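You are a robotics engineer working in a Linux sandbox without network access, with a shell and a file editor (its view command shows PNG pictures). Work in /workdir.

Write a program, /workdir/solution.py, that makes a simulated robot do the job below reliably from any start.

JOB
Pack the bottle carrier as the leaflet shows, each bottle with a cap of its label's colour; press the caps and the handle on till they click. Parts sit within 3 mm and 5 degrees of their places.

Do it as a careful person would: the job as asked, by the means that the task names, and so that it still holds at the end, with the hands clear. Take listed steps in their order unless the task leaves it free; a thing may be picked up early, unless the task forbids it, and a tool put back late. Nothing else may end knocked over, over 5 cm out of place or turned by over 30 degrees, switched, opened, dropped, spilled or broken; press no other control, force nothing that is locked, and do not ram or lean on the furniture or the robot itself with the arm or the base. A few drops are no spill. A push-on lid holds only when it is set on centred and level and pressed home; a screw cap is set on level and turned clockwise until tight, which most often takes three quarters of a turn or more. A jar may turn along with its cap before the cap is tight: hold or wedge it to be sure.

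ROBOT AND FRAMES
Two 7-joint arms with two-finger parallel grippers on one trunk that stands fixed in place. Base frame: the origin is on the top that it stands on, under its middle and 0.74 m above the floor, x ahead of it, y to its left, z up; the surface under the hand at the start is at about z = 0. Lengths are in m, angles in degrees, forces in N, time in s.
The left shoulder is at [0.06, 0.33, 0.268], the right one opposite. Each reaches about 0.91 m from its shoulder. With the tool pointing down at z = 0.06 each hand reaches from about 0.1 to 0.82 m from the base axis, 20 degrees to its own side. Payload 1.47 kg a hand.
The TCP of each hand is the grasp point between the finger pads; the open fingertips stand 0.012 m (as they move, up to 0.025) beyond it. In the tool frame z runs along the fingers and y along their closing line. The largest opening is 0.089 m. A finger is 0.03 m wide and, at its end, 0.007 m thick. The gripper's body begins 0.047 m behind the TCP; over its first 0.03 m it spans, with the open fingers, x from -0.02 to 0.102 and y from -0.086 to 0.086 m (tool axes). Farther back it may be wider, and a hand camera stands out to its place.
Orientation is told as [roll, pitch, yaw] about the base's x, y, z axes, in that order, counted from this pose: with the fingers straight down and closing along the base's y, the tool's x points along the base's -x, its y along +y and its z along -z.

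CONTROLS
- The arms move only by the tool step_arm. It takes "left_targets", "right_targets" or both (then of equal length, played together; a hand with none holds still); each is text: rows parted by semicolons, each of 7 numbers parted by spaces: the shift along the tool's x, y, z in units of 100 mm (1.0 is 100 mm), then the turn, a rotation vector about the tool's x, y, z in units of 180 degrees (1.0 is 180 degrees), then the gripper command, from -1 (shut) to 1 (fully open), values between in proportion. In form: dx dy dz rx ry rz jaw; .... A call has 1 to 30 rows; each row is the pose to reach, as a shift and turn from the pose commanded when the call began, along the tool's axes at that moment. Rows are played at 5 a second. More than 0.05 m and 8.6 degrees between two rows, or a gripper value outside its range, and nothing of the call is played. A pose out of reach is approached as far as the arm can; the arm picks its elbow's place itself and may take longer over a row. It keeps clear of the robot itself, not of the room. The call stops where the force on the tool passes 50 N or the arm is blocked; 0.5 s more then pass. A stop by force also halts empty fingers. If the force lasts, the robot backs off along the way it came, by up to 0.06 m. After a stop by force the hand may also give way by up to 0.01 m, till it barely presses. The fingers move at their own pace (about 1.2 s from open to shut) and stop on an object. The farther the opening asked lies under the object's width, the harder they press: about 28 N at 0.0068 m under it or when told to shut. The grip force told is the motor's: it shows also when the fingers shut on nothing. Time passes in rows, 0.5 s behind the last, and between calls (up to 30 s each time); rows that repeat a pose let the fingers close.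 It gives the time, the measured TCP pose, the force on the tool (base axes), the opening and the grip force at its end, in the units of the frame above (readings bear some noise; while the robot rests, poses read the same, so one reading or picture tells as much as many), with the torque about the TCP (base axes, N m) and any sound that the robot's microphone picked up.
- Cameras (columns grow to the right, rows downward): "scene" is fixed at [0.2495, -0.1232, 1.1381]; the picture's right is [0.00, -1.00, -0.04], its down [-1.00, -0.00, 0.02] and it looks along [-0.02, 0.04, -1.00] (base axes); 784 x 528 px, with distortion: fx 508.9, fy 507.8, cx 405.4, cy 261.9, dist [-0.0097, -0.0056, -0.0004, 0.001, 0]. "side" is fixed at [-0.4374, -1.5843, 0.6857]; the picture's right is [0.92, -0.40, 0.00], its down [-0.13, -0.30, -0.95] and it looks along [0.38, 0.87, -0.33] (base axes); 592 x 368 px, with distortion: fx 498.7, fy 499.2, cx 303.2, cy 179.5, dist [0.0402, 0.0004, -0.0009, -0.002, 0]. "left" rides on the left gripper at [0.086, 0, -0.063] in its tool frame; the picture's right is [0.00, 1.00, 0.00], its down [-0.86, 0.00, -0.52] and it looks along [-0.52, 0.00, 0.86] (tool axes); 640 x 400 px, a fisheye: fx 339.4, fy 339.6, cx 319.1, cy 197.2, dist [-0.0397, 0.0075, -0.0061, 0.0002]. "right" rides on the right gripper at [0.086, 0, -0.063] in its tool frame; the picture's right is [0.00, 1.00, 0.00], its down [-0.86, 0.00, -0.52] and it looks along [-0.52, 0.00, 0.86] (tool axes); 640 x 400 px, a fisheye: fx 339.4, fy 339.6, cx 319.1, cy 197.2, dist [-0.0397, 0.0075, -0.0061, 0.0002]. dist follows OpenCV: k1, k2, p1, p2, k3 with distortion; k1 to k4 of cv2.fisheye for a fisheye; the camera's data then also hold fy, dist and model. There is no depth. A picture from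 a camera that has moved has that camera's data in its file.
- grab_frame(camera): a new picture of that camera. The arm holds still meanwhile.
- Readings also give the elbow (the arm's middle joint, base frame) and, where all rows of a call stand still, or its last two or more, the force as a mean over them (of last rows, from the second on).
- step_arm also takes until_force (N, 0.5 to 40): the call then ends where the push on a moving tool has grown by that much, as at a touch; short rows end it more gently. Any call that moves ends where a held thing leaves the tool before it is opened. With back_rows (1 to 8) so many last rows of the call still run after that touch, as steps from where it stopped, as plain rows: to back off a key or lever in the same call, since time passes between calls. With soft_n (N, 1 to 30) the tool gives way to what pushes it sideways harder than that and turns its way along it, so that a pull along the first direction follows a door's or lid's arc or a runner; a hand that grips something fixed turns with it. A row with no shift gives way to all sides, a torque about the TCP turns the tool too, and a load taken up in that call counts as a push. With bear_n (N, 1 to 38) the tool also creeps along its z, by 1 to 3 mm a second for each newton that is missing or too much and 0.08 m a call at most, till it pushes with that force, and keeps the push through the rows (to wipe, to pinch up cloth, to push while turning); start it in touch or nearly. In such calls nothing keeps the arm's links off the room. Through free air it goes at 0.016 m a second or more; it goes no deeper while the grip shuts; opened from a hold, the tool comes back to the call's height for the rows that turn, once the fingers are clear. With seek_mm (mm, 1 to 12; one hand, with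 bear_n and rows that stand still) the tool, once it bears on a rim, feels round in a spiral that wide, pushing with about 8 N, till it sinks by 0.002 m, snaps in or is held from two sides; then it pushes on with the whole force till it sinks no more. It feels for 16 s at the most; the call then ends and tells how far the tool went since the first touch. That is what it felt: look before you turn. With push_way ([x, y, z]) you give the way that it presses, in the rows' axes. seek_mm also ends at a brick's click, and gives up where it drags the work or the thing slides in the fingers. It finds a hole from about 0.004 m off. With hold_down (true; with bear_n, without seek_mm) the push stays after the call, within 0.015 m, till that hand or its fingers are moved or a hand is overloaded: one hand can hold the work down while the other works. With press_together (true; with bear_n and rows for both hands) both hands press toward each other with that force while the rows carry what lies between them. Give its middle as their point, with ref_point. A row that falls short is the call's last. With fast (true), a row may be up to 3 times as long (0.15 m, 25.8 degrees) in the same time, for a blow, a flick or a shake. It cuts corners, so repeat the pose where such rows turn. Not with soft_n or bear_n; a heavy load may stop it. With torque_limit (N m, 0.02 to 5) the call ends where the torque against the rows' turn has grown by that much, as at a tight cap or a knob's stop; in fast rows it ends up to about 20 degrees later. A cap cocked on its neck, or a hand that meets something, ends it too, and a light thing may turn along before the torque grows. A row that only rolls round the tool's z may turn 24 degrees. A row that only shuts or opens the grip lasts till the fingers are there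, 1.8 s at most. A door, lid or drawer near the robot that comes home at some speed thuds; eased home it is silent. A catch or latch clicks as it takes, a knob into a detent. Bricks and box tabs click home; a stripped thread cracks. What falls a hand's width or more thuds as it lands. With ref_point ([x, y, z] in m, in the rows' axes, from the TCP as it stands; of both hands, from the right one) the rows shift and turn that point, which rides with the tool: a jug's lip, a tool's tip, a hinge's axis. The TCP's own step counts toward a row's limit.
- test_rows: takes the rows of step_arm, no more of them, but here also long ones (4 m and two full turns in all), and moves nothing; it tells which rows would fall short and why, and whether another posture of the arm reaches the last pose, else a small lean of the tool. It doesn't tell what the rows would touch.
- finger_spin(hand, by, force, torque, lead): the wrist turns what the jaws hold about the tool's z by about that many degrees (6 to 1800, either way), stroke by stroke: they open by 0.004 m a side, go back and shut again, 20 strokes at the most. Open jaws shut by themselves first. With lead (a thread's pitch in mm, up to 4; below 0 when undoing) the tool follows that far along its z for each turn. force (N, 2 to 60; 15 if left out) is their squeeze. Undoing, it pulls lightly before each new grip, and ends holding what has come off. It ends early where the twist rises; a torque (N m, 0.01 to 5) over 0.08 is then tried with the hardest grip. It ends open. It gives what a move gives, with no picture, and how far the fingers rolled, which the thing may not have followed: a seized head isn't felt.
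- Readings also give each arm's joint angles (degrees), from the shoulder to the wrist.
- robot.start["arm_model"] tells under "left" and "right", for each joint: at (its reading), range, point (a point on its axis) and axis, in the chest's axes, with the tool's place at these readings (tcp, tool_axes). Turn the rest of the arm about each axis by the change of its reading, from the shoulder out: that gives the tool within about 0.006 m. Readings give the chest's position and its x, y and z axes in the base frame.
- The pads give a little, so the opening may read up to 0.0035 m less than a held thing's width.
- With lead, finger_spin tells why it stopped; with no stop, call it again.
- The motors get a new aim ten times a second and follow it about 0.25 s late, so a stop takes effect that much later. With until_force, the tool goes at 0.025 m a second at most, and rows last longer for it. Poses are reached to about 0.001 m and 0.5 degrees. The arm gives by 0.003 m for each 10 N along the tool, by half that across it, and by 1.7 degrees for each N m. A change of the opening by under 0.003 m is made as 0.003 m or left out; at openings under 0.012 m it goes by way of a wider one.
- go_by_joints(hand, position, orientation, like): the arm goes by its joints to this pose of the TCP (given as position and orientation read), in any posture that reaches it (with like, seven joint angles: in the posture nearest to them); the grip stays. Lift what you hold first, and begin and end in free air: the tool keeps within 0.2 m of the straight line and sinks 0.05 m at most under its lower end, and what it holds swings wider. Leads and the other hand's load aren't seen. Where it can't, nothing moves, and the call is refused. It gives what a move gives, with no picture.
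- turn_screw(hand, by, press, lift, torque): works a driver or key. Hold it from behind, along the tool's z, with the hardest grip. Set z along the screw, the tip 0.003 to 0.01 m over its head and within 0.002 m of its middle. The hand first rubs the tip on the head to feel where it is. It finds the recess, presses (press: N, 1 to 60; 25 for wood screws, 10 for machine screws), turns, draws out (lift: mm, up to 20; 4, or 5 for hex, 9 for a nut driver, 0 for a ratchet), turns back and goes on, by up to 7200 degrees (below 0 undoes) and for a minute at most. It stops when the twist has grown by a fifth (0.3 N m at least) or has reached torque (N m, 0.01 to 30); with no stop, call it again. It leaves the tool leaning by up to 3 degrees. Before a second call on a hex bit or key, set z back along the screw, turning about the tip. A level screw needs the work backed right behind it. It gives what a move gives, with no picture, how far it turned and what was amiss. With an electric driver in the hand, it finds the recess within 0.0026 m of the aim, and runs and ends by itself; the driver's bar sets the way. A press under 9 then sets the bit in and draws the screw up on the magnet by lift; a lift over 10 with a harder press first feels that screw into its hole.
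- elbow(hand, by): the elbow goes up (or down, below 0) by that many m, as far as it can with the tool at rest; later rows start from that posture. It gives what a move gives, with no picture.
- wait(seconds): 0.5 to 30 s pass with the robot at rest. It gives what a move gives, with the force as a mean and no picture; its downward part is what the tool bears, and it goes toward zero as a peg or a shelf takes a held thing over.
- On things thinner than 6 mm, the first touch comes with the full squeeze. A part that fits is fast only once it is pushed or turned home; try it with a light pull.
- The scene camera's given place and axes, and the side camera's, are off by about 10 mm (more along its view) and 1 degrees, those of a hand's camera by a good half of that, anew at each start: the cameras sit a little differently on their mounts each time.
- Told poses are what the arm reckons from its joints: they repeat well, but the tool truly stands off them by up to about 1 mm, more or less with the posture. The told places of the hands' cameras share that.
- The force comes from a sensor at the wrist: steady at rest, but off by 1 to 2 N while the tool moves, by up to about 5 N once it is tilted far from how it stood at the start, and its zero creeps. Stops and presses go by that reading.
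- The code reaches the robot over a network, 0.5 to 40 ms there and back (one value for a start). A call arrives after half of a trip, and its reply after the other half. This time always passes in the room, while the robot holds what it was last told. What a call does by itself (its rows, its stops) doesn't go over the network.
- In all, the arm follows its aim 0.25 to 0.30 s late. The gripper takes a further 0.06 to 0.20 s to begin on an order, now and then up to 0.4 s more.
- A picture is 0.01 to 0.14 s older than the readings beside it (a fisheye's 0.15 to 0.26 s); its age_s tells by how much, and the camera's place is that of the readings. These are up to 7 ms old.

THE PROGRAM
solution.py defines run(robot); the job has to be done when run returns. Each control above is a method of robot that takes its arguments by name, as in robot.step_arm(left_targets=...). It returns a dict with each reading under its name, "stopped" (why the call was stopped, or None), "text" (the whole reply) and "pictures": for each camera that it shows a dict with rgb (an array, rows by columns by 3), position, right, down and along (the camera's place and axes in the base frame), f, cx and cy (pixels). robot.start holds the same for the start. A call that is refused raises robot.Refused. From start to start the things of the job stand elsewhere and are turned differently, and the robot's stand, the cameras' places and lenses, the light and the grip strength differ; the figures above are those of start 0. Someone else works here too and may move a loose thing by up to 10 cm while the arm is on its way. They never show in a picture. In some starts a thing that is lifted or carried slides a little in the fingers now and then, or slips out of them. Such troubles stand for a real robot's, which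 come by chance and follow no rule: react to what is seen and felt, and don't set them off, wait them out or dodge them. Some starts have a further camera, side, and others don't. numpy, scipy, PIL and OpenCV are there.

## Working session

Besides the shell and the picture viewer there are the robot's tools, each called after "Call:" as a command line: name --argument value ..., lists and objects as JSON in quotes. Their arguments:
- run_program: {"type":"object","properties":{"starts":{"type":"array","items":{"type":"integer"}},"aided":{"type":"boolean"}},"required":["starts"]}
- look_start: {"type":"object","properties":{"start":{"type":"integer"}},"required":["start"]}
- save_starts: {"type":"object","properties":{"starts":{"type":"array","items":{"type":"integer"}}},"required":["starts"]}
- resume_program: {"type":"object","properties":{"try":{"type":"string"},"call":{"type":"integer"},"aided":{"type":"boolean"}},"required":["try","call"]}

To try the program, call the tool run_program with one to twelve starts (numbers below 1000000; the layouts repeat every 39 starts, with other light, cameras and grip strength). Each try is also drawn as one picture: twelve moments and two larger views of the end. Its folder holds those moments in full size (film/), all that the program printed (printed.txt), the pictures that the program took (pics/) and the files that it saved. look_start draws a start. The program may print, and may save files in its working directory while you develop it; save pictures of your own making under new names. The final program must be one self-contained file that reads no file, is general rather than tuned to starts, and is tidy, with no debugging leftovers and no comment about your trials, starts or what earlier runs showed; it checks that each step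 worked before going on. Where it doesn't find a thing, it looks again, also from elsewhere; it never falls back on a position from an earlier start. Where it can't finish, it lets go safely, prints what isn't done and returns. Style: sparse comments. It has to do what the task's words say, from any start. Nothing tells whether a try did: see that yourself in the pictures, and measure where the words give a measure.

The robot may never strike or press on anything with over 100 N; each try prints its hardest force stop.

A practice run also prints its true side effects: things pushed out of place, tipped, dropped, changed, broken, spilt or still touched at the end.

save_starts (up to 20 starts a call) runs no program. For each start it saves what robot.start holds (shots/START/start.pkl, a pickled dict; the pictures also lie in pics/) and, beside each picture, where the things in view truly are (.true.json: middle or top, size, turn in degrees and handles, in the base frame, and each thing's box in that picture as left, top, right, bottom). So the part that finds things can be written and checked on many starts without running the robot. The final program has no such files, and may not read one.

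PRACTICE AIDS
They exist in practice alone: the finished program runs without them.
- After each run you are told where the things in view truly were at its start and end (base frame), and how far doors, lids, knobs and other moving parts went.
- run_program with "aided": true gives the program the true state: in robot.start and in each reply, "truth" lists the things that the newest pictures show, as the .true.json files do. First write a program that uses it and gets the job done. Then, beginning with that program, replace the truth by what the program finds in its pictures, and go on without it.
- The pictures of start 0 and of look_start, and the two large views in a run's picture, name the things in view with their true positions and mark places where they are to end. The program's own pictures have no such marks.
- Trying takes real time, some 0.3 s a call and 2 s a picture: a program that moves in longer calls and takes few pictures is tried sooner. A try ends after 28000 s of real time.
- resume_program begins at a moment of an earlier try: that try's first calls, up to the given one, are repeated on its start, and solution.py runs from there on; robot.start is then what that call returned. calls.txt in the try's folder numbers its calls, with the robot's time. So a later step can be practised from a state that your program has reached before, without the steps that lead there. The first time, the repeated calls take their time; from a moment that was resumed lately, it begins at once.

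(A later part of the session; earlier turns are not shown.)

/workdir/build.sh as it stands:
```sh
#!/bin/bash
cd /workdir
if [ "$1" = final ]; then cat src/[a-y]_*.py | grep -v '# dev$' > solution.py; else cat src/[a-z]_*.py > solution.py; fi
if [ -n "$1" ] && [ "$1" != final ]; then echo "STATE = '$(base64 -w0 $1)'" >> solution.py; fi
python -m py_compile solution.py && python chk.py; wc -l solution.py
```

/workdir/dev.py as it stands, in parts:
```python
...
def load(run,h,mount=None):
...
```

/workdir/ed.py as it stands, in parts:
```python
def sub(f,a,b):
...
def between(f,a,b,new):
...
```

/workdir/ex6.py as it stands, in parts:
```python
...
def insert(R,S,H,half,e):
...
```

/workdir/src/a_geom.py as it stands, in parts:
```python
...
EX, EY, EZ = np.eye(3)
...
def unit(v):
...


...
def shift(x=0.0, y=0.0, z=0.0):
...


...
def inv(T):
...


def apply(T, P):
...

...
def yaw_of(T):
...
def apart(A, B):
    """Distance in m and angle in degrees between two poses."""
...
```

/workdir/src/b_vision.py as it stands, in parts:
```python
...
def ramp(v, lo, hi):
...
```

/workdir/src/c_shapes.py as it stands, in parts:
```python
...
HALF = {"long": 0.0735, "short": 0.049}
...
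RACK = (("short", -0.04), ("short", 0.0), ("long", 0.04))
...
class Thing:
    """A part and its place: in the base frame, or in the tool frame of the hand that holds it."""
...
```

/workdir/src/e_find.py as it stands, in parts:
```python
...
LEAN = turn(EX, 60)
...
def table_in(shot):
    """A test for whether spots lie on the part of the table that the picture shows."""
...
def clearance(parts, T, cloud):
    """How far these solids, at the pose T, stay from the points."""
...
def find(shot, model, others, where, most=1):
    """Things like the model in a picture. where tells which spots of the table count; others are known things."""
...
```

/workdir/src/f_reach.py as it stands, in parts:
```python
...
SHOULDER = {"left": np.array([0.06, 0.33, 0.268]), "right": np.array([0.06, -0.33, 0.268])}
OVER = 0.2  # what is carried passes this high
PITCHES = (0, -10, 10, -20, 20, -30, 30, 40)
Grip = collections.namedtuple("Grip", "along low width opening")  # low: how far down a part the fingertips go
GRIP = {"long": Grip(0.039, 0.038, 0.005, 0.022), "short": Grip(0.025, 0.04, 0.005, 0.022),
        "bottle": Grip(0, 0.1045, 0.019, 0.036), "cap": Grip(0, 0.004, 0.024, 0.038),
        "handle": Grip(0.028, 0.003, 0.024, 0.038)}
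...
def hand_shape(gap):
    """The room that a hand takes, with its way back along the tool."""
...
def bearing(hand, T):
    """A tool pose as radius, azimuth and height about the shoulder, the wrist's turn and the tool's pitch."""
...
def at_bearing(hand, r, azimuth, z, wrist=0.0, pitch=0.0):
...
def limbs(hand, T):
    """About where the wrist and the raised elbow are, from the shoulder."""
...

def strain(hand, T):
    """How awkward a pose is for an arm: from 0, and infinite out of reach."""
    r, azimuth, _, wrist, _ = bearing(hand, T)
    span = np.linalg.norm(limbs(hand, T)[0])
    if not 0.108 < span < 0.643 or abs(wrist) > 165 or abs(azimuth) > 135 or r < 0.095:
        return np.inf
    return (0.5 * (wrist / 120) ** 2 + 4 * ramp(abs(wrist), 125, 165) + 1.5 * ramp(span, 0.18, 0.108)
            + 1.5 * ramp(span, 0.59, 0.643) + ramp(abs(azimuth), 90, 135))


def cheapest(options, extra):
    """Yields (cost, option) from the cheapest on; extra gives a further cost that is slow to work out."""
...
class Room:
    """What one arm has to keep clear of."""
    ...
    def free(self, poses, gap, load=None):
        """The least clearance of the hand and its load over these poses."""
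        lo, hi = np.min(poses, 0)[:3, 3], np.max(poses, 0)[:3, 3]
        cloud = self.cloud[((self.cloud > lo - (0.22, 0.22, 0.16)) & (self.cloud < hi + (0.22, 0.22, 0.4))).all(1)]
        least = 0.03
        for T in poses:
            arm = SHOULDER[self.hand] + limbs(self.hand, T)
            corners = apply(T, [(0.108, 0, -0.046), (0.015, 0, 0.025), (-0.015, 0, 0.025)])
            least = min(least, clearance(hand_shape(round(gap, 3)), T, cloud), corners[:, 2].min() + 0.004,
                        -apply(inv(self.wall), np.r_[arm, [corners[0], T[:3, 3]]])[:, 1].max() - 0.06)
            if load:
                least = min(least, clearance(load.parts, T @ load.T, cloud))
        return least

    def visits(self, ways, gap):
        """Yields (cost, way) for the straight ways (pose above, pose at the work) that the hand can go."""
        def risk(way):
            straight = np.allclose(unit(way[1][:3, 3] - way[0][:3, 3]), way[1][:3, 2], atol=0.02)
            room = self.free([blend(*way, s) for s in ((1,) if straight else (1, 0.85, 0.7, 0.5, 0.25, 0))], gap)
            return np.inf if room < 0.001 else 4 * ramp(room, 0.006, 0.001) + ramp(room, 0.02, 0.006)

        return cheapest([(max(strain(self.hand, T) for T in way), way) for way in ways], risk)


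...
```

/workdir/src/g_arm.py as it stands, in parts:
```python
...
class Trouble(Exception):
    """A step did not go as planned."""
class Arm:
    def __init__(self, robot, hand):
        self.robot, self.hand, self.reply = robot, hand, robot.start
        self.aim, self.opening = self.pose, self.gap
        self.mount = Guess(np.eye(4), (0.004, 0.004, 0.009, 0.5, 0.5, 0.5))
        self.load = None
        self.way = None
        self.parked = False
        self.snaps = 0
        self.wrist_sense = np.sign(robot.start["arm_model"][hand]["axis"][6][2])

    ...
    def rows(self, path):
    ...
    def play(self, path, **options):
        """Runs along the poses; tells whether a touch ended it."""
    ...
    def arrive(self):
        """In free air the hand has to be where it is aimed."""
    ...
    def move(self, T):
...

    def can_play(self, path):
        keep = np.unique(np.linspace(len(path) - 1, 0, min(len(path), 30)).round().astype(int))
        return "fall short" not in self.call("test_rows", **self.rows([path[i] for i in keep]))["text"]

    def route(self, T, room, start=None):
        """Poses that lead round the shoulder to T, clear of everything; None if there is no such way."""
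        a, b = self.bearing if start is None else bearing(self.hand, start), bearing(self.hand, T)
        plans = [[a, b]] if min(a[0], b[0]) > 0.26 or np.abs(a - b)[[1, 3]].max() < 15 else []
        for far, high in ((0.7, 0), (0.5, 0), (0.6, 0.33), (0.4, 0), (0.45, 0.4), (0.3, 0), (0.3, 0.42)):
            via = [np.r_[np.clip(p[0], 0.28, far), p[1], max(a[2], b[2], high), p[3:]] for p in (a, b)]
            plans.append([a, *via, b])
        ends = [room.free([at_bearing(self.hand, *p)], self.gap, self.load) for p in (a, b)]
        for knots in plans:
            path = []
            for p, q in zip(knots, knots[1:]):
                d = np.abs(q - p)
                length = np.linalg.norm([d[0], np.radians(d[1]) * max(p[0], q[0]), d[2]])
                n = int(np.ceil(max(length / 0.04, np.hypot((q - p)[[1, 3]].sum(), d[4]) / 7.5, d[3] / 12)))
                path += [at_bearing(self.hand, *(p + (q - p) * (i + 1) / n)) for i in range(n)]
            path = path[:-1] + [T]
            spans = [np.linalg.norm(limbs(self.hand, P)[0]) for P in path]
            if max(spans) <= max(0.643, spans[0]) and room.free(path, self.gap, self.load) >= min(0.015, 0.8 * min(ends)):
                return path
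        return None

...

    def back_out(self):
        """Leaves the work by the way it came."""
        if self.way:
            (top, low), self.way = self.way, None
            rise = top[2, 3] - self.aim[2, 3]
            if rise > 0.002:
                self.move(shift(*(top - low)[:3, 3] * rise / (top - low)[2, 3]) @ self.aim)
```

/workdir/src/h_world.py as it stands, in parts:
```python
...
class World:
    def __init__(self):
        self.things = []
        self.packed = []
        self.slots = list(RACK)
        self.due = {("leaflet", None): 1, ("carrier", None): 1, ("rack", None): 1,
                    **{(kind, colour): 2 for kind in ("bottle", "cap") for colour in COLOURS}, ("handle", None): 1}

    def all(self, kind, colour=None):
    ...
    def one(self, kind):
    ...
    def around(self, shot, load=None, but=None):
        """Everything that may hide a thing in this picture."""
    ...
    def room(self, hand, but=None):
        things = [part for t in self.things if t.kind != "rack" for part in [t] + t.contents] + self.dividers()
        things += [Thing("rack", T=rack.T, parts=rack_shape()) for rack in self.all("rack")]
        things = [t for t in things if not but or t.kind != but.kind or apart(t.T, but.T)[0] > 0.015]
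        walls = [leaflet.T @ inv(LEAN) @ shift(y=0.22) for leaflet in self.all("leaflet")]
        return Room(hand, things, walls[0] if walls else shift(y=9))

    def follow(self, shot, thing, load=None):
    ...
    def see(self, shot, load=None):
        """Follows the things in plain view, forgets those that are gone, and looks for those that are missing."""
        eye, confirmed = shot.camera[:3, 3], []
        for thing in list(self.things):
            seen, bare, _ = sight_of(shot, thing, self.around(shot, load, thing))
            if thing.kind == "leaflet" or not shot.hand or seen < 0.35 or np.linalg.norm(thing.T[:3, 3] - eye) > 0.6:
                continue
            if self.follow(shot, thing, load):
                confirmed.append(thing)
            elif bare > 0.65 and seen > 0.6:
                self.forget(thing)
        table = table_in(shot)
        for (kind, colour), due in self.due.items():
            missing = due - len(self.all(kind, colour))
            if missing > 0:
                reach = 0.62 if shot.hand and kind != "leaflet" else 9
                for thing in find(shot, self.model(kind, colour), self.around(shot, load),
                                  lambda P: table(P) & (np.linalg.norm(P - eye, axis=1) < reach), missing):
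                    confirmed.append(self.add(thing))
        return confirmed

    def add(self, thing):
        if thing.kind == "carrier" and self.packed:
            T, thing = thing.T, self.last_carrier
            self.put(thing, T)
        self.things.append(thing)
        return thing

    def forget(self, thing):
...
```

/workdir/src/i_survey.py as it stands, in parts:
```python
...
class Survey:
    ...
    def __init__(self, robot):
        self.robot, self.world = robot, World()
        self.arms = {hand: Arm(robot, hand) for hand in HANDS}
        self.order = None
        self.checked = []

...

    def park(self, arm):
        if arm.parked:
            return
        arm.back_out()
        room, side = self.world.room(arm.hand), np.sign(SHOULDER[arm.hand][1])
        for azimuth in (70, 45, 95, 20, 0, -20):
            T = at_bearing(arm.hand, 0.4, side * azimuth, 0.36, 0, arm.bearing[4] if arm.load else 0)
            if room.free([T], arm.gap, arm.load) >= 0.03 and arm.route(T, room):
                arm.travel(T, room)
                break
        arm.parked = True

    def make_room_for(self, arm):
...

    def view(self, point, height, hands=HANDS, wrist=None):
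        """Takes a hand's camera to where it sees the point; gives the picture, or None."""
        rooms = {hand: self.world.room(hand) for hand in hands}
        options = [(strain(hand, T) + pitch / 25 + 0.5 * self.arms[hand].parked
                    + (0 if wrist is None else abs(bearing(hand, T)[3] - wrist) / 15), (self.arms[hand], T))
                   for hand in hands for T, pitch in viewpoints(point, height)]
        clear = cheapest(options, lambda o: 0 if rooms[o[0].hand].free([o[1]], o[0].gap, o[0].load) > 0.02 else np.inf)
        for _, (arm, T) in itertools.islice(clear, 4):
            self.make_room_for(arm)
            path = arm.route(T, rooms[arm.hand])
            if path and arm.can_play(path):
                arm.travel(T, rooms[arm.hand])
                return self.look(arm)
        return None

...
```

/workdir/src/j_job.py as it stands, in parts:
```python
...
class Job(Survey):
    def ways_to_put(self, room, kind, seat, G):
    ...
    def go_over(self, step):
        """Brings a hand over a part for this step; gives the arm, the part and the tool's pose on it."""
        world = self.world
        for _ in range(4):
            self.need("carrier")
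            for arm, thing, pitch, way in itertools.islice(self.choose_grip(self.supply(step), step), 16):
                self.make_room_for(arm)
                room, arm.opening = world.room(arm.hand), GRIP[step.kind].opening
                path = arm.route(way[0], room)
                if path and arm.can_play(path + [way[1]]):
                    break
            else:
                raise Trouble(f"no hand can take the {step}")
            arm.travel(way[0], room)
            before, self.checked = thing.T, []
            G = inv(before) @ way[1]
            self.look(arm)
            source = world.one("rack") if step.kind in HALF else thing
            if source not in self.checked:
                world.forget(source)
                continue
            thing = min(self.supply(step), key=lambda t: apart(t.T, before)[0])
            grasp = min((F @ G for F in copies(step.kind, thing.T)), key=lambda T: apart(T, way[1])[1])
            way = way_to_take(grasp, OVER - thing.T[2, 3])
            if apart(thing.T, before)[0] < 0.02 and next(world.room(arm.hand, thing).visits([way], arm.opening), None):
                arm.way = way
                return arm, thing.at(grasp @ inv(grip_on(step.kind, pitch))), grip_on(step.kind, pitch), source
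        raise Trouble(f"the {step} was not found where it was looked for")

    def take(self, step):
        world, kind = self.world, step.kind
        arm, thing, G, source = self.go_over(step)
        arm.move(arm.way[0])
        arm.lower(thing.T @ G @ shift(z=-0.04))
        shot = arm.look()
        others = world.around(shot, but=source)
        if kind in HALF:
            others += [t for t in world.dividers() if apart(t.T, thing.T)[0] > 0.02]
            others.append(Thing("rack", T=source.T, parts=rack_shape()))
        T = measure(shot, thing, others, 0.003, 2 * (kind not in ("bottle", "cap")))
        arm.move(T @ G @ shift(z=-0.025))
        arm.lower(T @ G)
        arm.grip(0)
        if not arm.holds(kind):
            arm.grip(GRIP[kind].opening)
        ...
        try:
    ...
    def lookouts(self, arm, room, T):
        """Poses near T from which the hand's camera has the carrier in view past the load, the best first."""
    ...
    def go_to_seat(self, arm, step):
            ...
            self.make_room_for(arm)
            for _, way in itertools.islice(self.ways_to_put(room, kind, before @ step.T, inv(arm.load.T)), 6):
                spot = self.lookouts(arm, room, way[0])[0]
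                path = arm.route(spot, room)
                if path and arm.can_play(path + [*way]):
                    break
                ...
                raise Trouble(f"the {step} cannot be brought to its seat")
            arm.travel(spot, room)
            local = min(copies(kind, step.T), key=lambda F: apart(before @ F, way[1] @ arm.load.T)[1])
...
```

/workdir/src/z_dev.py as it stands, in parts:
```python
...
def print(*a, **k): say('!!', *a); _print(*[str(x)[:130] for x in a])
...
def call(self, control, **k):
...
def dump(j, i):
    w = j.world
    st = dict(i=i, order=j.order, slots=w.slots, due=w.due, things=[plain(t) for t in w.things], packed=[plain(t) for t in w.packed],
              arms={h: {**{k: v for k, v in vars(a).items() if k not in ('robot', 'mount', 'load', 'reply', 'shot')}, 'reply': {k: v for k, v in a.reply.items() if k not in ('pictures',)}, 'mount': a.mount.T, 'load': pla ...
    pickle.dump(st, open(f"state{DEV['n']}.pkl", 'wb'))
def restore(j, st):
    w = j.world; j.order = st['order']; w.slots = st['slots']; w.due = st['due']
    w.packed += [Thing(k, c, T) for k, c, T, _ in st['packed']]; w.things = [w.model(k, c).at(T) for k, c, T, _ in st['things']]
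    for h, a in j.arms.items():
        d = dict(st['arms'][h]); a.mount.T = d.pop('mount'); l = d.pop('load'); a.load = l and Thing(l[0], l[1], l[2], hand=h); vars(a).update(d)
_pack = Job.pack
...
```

```bash
cd /workdir && cat runs/025_start2/log.txt | cut -c1-170
```

```text
  row4 t4.3 [   0.5   -40.      0.35 -140.      0.  ] elbow [0.08 0.01 0.29] best [ 0.08 -0.    0.29] [  25.    5.   16.   92.   -1.   84. -139.] err [0.  0.1]
up t5.2 [   0.5   -40.      0.35 -140.      0.  ] elbow [0.08 0.01 0.29] best [ 0.08 -0.    0.29] [  25.    5.   16.   91.   -1.   84. -139.] err [0.  0.1]
  row30 t11.7 [  0.41  57.06   0.36 -16.47   0.  ] elbow [-0.01  0.03  0.3 ] best [-0.01 -0.    0.3 ] [-27. -15. -26. 109.  -6.  84. -11.] err [0.  0.3]
  row30 t13.0 [ 0.4  70.    0.36  0.    0.  ] elbow [-0.02  0.05  0.29] best [-0.02 -0.    0.3 ] [-35. -18. -29. 111.  -8.  85.   8.] err [0.   0.24]
up t13.9 [ 0.4  70.    0.36  0.    0.  ] elbow [-0.02  0.05  0.29] best [-0.02 -0.    0.3 ] [-35. -18. -29. 111.  -8.  85.   8.] err [0.   0.14]
  row30 t18.4 [  0.3 -40.    0.3 110.   20. ] elbow [-0.09 -0.15  0.24] best [-0.08  0.02  0.28] [ -6. -42.  44. 131.   8.  85.  98.] err [0.   0.32]
up t19.7 [  0.3 -40.    0.3 110.   20. ] elbow [-0.1  -0.05  0.28] best [-0.08  0.02  0.28] [ 25. -30.  22. 131.  -7.  85. 115.] err [0.   0.22]
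  row30 t26.2 [  0.54 -59.35   0.3  -93.23   0.65] elbow [0.11 0.   0.28] best [0.12 0.   0.27] [ 57.  12.   2.  90.   0.  78. -93.] err [0.   0.21]
  row30 t27.0 [   0.55  -60.      0.3  -100.      0.  ] elbow [0.12 0.   0.27] best [ 0.12 -0.    0.27] [  57.   14.    3.   87.   -1.   78. -100.] err [0.   0.28]
up t27.8 [   0.55  -60.      0.3  -100.      0.  ] elbow [0.12 0.   0.27] best [ 0.12 -0.    0.27] [  57.   14.    3.   88.   -1.   78. -100.] err [0.  0.2]
  row30 t32.3 [  0.25   0.     0.3  -30.    35.  ] elbow [-0.28  0.01  0.11] best [-0.23 -0.13  0.13] [  0. -78. -15. 165.   6.  64. -38.] err [0.  0.1]
up t33.4 [  0.25   0.     0.3  -30.    35.  ] elbow [-0.26 -0.07  0.13] best [-0.23 -0.13  0.13] [-16. -75.  -4. 164.  23.  68. -53.] err [0.  0.1]
  row30 t38.6 [   0.5   -40.      0.35 -140.      0.  ] elbow [0.08 0.   0.29] best [ 0.08 -0.    0.29] [  29.    5.   12.   91.   -1.   84. -140.] err [0.   0.24]
up t39.4 [   0.5   -40.      0.35 -140.      0.  ] elbow [0.08 0.   0.29] best [ 0.08 -0.    0.29] [  29.    5.   12.   92.   -1.   84. -139.] err [0.   0.28]
  row8 t41.5 [   0.48  -14.12    0.35 -107.06    0.  ] elbow [0.05 0.   0.29] best [ 0.05 -0.    0.29] [  15.   -0.   -2.   96.    0.   84. -107.] err [0.   0.35]
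  row8 t43.7 [  0.45  11.76   0.35 -74.12   0.  ] elbow [0.03 0.01 0.3 ] best [ 0.03 -0.    0.3 ] [  2.  -5. -13. 102.  -1.  83. -73.] err [0.   0.15]
  row8 t45.8 [  0.43  37.65   0.36 -41.18   0.  ] elbow [0.01 0.02 0.3 ] best [ 0.  -0.   0.3] [-12. -10. -23. 106.  -4.  84. -38.] err [0.   0.32]
  row8 t48.0 [ 0.41 63.53  0.36 -8.24  0.  ] elbow [-0.02  0.04  0.29] best [-0.02 -0.    0.3 ] [-27. -16. -30. 110.  -8.  85.  -1.] err [0.   0.25]
  row8 t48.9 [ 0.4  70.    0.36  0.    0.  ] elbow [-0.02  0.05  0.29] best [-0.02 -0.    0.3 ] [-32. -18. -32. 110.  -9.  85.   8.] err [0.   0.24]
up t49.8 [ 0.4  70.    0.36  0.    0.  ] elbow [-0.02  0.05  0.29] best [-0.02 -0.    0.3 ] [-32. -18. -32. 110.  -9.  85.   8.] err [0.   0.28]
  row8 t51.9 [ 0.36 26.    0.34 44.    8.  ] elbow [-0.09  0.01  0.28] best [-0.09  0.01  0.28] [-21. -28.  -1. 127.  -7.  75.  50.] err [0.   0.28]
  row8 t54.2 [  0.32 -18.     0.31  88.    16.  ] elbow [-0.11 -0.08  0.27] best [-0.1   0.02  0.28] [ -8. -36.  28. 132.   0.  79.  86.] err [0.  0.1]
  row8 t55.5 [  0.3 -40.    0.3 110.   20. ] elbow [-0.09 -0.13  0.25] best [-0.08  0.02  0.28] [ -2. -40.  42. 132.   6.  85. 100.] err [0.   0.22]
up t57.1 [  0.3 -40.    0.3 110.   20. ] elbow [-0.09  0.01  0.28] best [-0.08  0.02  0.28] [ 48. -27.   4. 131. -15.  87. 124.] err [0.   0.14]
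  row8 t59.2 [  0.36 -45.16   0.3   55.81  14.84] elbow [-0.09  0.03  0.28] best [-0.09  0.01  0.28] [ 60. -28.  -6. 134. -17.  69.  71.] err [0.   0.28]
  row8 t61.4 [  0.43 -50.32   0.3    1.61   9.68] elbow [-0.04  0.04  0.29] best [-0.04  0.    0.3 ] [ 74. -19. -21. 125.  -8.  63.   8.] err [0.   0.22]
  row8 t63.5 [  0.49 -55.48   0.3  -52.58   4.52] elbow [0.06 0.   0.29] best [0.06 0.   0.29] [ 80.   1. -26. 105.   4.  72. -56.] err [0.   0.16]
  row8 t65.4 [   0.55  -60.      0.3  -100.      0.  ] elbow [ 0.13 -0.03  0.27] best [ 0.12 -0.    0.27] [  81.   16.  -26.   87.    7.   79. -104.] err [0.  0.2]
up t66.3 [   0.55  -60.      0.3  -100.      0.  ] elbow [ 0.12 -0.02  0.27] best [ 0.12 -0.    0.27] [  81.   16.  -26.   87.    7.   79. -104.] err [0.   0.24]
  row8 t68.4 [  0.43 -33.33   0.3  -68.89  15.56] elbow [-0.02  0.05  0.29] best [-0.01 -0.    0.3 ] [ 67. -17. -37. 121.   5.  68. -73.] err [0.   0.17]
  row8 t70.6 [  0.31  -6.67   0.3  -37.78  31.11] elbow [-0.21  0.1   0.19] best [-0.19 -0.07  0.22] [ 27. -60. -27. 156.  -6.  56. -35.] err [0.   0.26]
  row8 t71.9 [  0.25   0.     0.3  -30.    35.  ] elbow [-0.27  0.08  0.09] best [-0.23 -0.13  0.13] [ 11. -82. -22. 165.  -7.  64. -26.] err [0.   0.37]
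up t73.1 [  0.25   0.     0.3  -30.    35.  ] elbow [-0.26 -0.07  0.13] best [-0.23 -0.13  0.13] [-15. -75.  -5. 164.  22.  67. -52.] err [0.   0.29]
  row8 t75.3 [  0.34 -11.43   0.35 -61.43  25.  ] elbow [-0.12 -0.    0.27] best [-0.11 -0.04  0.27] [  6. -34.  -8. 132.  20.  75. -78.] err [0.   0.33]
  row8 t77.4 [   0.43  -26.67    0.35 -103.33   11.67] elbow [0.01 0.   0.3 ] best [0.02 0.   0.3 ] [  21.   -7.   -1.  105.   11.   86. -110.] err [0.   0.21]
  row8 t79.3 [   0.5   -40.      0.35 -140.      0.  ] elbow [0.08 0.   0.29] best [ 0.08 -0.    0.29] [  31.    5.   10.   91.   -1.   84. -140.] err [0.   0.36]
up t80.2 [   0.5   -40.      0.35 -140.      0.  ] elbow [0.08 0.   0.29] best [ 0.08 -0.    0.29] [  31.    5.   10.   91.   -1.   84. -139.] err [0.   0.22]
```

```bash
cd /workdir && python - <<'E'
from ed import *
sub('f_reach.py','''def strain(hand, T):''','''def bones(hand, T):
    """Points along an arm: five down to the wrist, then five on the hand."""
    wrist, elbow = limbs(hand, T)
    arm = SHOULDER[hand] + [elbow / 2, elbow, (2 * elbow + wrist) / 3, (elbow + 2 * wrist) / 3, wrist]
    return np.r_[arm, apply(T, [(0, 0, -0.24), (0, 0, -0.15), (0, 0, -0.06), (0, 0, 0.03), (0.1, 0, -0.06)])]


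def spacing(A, B):
    return np.linalg.norm(A[:, None] - B, axis=-1).min()


def strain(hand, T):''')
between('f_reach.py','''            arm = SHOULDER[self.hand] + limbs(self.hand, T)''','''            if load:''','''            corners = apply(T, [(0.108, 0, -0.046), (0.015, 0, 0.025), (-0.015, 0, 0.025)])
            least = min(least, clearance(hand_shape(round(gap, 3)), T, cloud), corners[:, 2].min() + 0.004, self.off_wall(T))
''')
sub('f_reach.py','''    def visits(self''','''    def off_wall(self, T):
        points = bones(self.hand, T)
        sideways = unit(np.cross(EZ, points[4] - SHOULDER[self.hand])) @ self.wall[:3, 1]
        thickness = 0.055 + 0.08 * abs(sideways) * (np.arange(10) < 5)
        return (-apply(inv(self.wall), points)[:, 1] - thickness).min()

    def visits(self''')
sub('g_arm.py','''        self.load = None
        self.way = None
''','''        self.load = self.way = self.other = None
''')
between('g_arm.py','''    def can_play(self, path):''','''    def route(self''','''    def off_other(self, path):
        """How far the arm stays from the other one."""
        return spacing(np.concatenate([bones(self.hand, T) for T in path]), bones(self.other.hand, self.other.aim))

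    def can_play(self, path):
        if self.off_other(path[-2:]) < APART:
            return False
        keep = np.unique(np.linspace(len(path) - 1, 0, min(len(path), 30)).round().astype(int))
        return "fall short" not in self.call("test_rows", **self.rows([path[i] for i in keep]))["text"]

''')
between('g_arm.py','''    def route(self''','''    def back_out''','''    def route(self, T, room):
        """Poses that lead round the shoulder to T, clear of everything; None if there is no such way."""
        a, b = self.bearing, bearing(self.hand, T)
        plans = [[a, b]] if min(a[0], b[0]) > 0.26 or np.abs(a - b)[[1, 3]].max() < 15 else []
        for far, high in ((0.7, 0), (0.5, 0), (0.6, 0.33), (0.4, 0), (0.45, 0.4), (0.3, 0), (0.3, 0.42), (0.3, 0.54)):
            via = [np.r_[np.clip(p[0], 0.28, far), p[1], max(a[2], b[2], high), p[3:]] for p in (a, b)]
            plans.append([a, *via, b])
        ends = min(room.free([at_bearing(self.hand, *p)], self.gap, self.load) for p in (a, b))
        margin, gap = min(0.015, ends - 0.2 * abs(ends)), min(APART, 0.95 * self.off_other([self.aim]))
        for knots in plans:
            path = []
            for p, q in zip(knots, knots[1:]):
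                d = np.abs(q - p)
                length = np.linalg.norm([d[0], np.radians(d[1]) * max(p[0], q[0]), d[2]])
                n = int(np.ceil(max(length / 0.04, np.hypot((q - p)[[1, 3]].sum(), d[4]) / 7.5, d[3] / 12)))
                path += [at_bearing(self.hand, *(p + (q - p) * (i + 1) / n)) for i in range(n)]
            path = path[:-1] + [T]
            spans = [np.linalg.norm(limbs(self.hand, P)[0]) for P in path]
            if max(spans) > max(0.643, spans[0]) or self.off_other(path) < gap:
                continue
            if room.free(path, self.gap, self.load) >= margin:
                return path
        return None

    def travel(self, path, room):
        """Follows a route. The elbow drifts sideways in a swing, so it is raised again, more often near the wall."""
        swing = 15 if min(room.off_wall(T) for T in path) < 0.12 else 50
        start = self.bearing[1]
        for _, leg in itertools.groupby(path, lambda T: abs(bearing(self.hand, T)[1] - start) // swing):
            self.play(list(leg))
            if np.linalg.norm(self.reply[self.hand + "_elbow"] - bones(self.hand, self.aim)[1]) > 0.04 + 0.001 * swing:
                self.reply = self.call("elbow", hand=self.hand, by=0.3)
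        self.arrive()

''')
sub('f_reach.py','''PITCHES =''','''APART = 0.17  # between the middles of the two arms
PITCHES =''')
sub('i_survey.py','''        self.order = None
''','''        self.arms["left"].other, self.arms["right"].other = self.arms["right"], self.arms["left"]
        self.order = None
''')
between('i_survey.py','''    def park(self, arm):''','''    def view(self''','''    def park(self, arm, work=()):
        """Takes an arm aside, well away from these poses of the other one."""
        busy = np.concatenate([bones(arm.other.hand, T) for T in (arm.other.aim, *work)])
        if arm.parked and spacing(bones(arm.hand, arm.aim), busy) > 0.3:
            return
        arm.back_out()
        room, side, spots = self.world.room(arm.hand), np.sign(SHOULDER[arm.hand][1]), []
        for (r, z), azimuth in itertools.product(((0.4, 0.36), (0.27, 0.55)), range(-130, 120, 20)):
            T = at_bearing(arm.hand, r, side * azimuth, z, 0, arm.bearing[4] if arm.load else 0)
            spots.append((abs(azimuth - 70) / 200 + z + 6 * ramp(spacing(bones(arm.hand, T), busy), 0.4, 0.1), T))
        for _, T in cheapest(spots, lambda T: 0 if room.free([T], arm.gap, arm.load) > 0.02 else np.inf):
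            if apart(T, arm.aim)[0] < 0.01:
                break
            if path := arm.route(T, room):
                arm.travel(path, room)
                break
        else:
            return
        arm.parked = True

    def plan(self, arm, room, T, beyond=()):
        """A route to T from which the arm can go on to the poses beyond, with the other one out of the way; or None."""
        self.park(arm.other, [T, *beyond])
        path = arm.route(T, room)
        return path if path and arm.can_play(path + [*beyond]) else None

''')
sub('i_survey.py','''            self.make_room_for(arm)
            path = arm.route(T, rooms[arm.hand])
            if path and arm.can_play(path):
                arm.travel(T, rooms[arm.hand])
''','''            if path := self.plan(arm, rooms[arm.hand], T):
                arm.travel(path, rooms[arm.hand])
''')
sub('j_job.py','''                self.make_room_for(arm)
                room, arm.opening = world.room(arm.hand), GRIP[step.kind].opening
                path = arm.route(way[0], room)
                if path and arm.can_play(path + [way[1]]):
                    break
            else:
                raise Trouble(f"no hand can take the {step}")
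            arm.travel(way[0], room)
''','''                room, arm.opening = world.room(arm.hand), GRIP[step.kind].opening
                if path := self.plan(arm, room, way[0], way[1:]):
                    break
            else:
                raise Trouble(f"no hand can take the {step}")
            arm.travel(path, room)
''')
sub('j_job.py','''            self.make_room_for(arm)
            for _, way in itertools.islice(self.ways_to_put(room, kind, before @ step.T, inv(arm.load.T)), 6):
                spot = self.lookouts(arm, room, way[0])[0]
                path = arm.route(spot, room)
                if path and arm.can_play(path + [*way]):
                    break
''','''            for _, way in itertools.islice(self.ways_to_put(room, kind, before @ step.T, inv(arm.load.T)), 6):
                if path := self.plan(arm, room, self.lookouts(arm, room, way[0])[0], way):
                    break
''')
sub('j_job.py','''            arm.travel(spot, room)''','''            arm.travel(path, room)''')
sub('j_job.py','''            path = arm.route(way[0], room)
            if path and arm.can_play(path + [way[1]]):
                break
        else:
            raise Trouble("the fingertips cannot get there")
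        arm.travel(way[0], room)''','''            if path := self.plan(arm, room, way[0], way[1:]):
                break
        else:
            raise Trouble("the fingertips cannot get there")
        arm.travel(path, room)''')
sub('j_job.py','''        arm.move(T @ G @ shift(z=-0.025))
''','''        if kind in HALF:
            T = T @ shift(apply(inv(T), thing.T[:3, 3])[0])  # its ends are out of view from so near
        arm.move(T @ G @ shift(z=-0.025))
''')
sub('h_world.py','''        walls = [leaflet.T @ inv(LEAN) @ shift(y=0.22) for leaflet in self.all("leaflet")]
        return Room(hand, things, walls[0] if walls else shift(y=9))
''','''        return Room(hand, things, self.wall)
''')
sub('h_world.py','''        self.slots = list(RACK)
        self.due = {("leaflet", None): 1, ("carrier", None): 1, ("rack", None): 1,
''','''        self.slots = list(RACK)
        self.wall = shift(y=9)
        self.due = {("carrier", None): 1, ("rack", None): 1,
''')
sub('h_world.py','''        table = table_in(shot)
''','''        table = table_in(shot)
        self.see_leaflet(shot, table, load)
''')
sub('h_world.py','''                reach = 0.62 if shot.hand and kind != "leaflet" else 9
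''','''                reach = 0.62 if shot.hand else 9
''')
sub('h_world.py','''    def add(self, thing):''','''    def see_leaflet(self, shot, table, load):
        """Keeps the best sighting of the leaflet, which also tells where the wall behind it is."""
        known = next(iter(self.all("leaflet")), None)
        if known and known.merit > 0.45:
            return
        for leaflet in find(shot, Thing("leaflet"), self.around(shot, load, known), table):
            wall = leaflet.T @ inv(LEAN) @ shift(y=0.22)
            ahead = -apply(inv(wall), list(SHOULDER.values()))[:, 1].max()
            if ahead > 0.05 and (not known or leaflet.merit > known.merit):
                self.forget(known)
                self.things.append(leaflet)
                self.wall = wall @ shift(y=max(0, 0.16 - ahead))

    def add(self, thing):''')
sub('z_dev.py',"slots=w.slots, due=w.due, things","slots=w.slots, wall=w.wall, due=w.due, things")
sub('z_dev.py',"w.slots = st['slots'];","w.slots = st['slots']; w.wall = st['wall'];")
sub('z_dev.py',"'reply', 'shot')}","'reply', 'shot', 'other')}")
sub('z_dev.py',"for k, c, T, _ in st['things']]\n","for k, c, T, _ in st['things']]\n    for t in w.things: t.merit = 1\n")
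E
./build.sh; python - <<'E'
import sys; sys.path.insert(0,'/workdir')
from dev import *
LAY=pickle.load(open('/workdir/lay.pkl','rb'))
for k in range(39):
    L=[T for kind,c,T in LAY[k] if kind=='leaflet']
    if L:
        W=L[0]@inv(LEAN)@shift(y=0.22); print(k,(L[0][:2,3]*1e3).round(),round(yaw_of(W)+90),(-apply(inv(W),list(SHOULDER.values()))[:,1]).round(2),end=' | ')
E
```

```text
unused U in surface
unused across in divider_shape
unused far in route
unused high in route
unused uv in colour_order
unused x in colour_order
unused G in taking
unused lift in taking
unused ok in look
1766 solution.py
0 [437. -79.] 1 [0.59 0.6 ] | 1 [515. -68.] 4 [0.65 0.69] | 2 [ 521. -275.] 4 [0.64 0.68] | 3 [542. 188.] 3 [0.69 0.73] | 4 [530.   4.] 4 [0.66 0.71] | 5 [515.  89.] 1 [0.67 0.69] | 6 [515.  19.] 1 [0.67 0.68] | 7 [523.  37.] -4 [0.7  0.65] | 8 [510. -14.] -2 [0.68 0.66] | 9 [466.  39.] -3 [0.64 0.61] | 10 [554. 233.] 86 [0.15 0.81] | 11 [488. 240.] -3 [0.65 0.61] | 12 [507. 264.] 8 [0.65 0.75] | 13 [540. -14.] -5 [0.73 0.67] | 14 [ 532. -156.] 1 [0.68 0.7 ] | 15 [ 539. -289.] -1 [0.71 0.7 ] | 16 [515. 211.] 4 [0.67 0.71] | 17 [ 481. -116.] 48 [0.17 0.66] | 18 [ 499. -130.] 0 [0.66 0.66] | 19 [499. -98.] 4 [0.63 0.68] | 20 [ 508. -307.] 3 [0.64 0.67] | 21 [ 502. -148.] -4 [0.69 0.65] | 22 [ 475. -272.] -1 [0.64 0.63] | 23 [519. 107.] 4 [0.66 0.71] | 24 [485.  40.] -1 [0.65 0.64] | 25 [491.  91.] -2 [0.66 0.64] | 26 [ 492. -333.] -2 [0.67 0.65] | 27 [513. -95.] -1 [0.68 0.67] | 28 [529. 185.] 5 [0.68 0.73] | 29 [ 518. -103.] 3 [0.65 0.69] | 30 [527. 149.] 3 [0.68 0.71] | 31 [517. -11.] 1 [0.67 0.68] | 32 [521.  24.] 1 [0.68 0.69] | 33 [303. 511.] 143 [0.13 0.53] | 34 [479. -28.] 0 [0.64 0.64] | 35 [505. 187.] -1 [0.67 0.65] | 36 [ 494. -164.] 4 [0.62 0.66] | 37 [457. 255.]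 -2 [0.62 0.6 ] | 38 [524. 180.] -5 [0.69 0.64] | 
```

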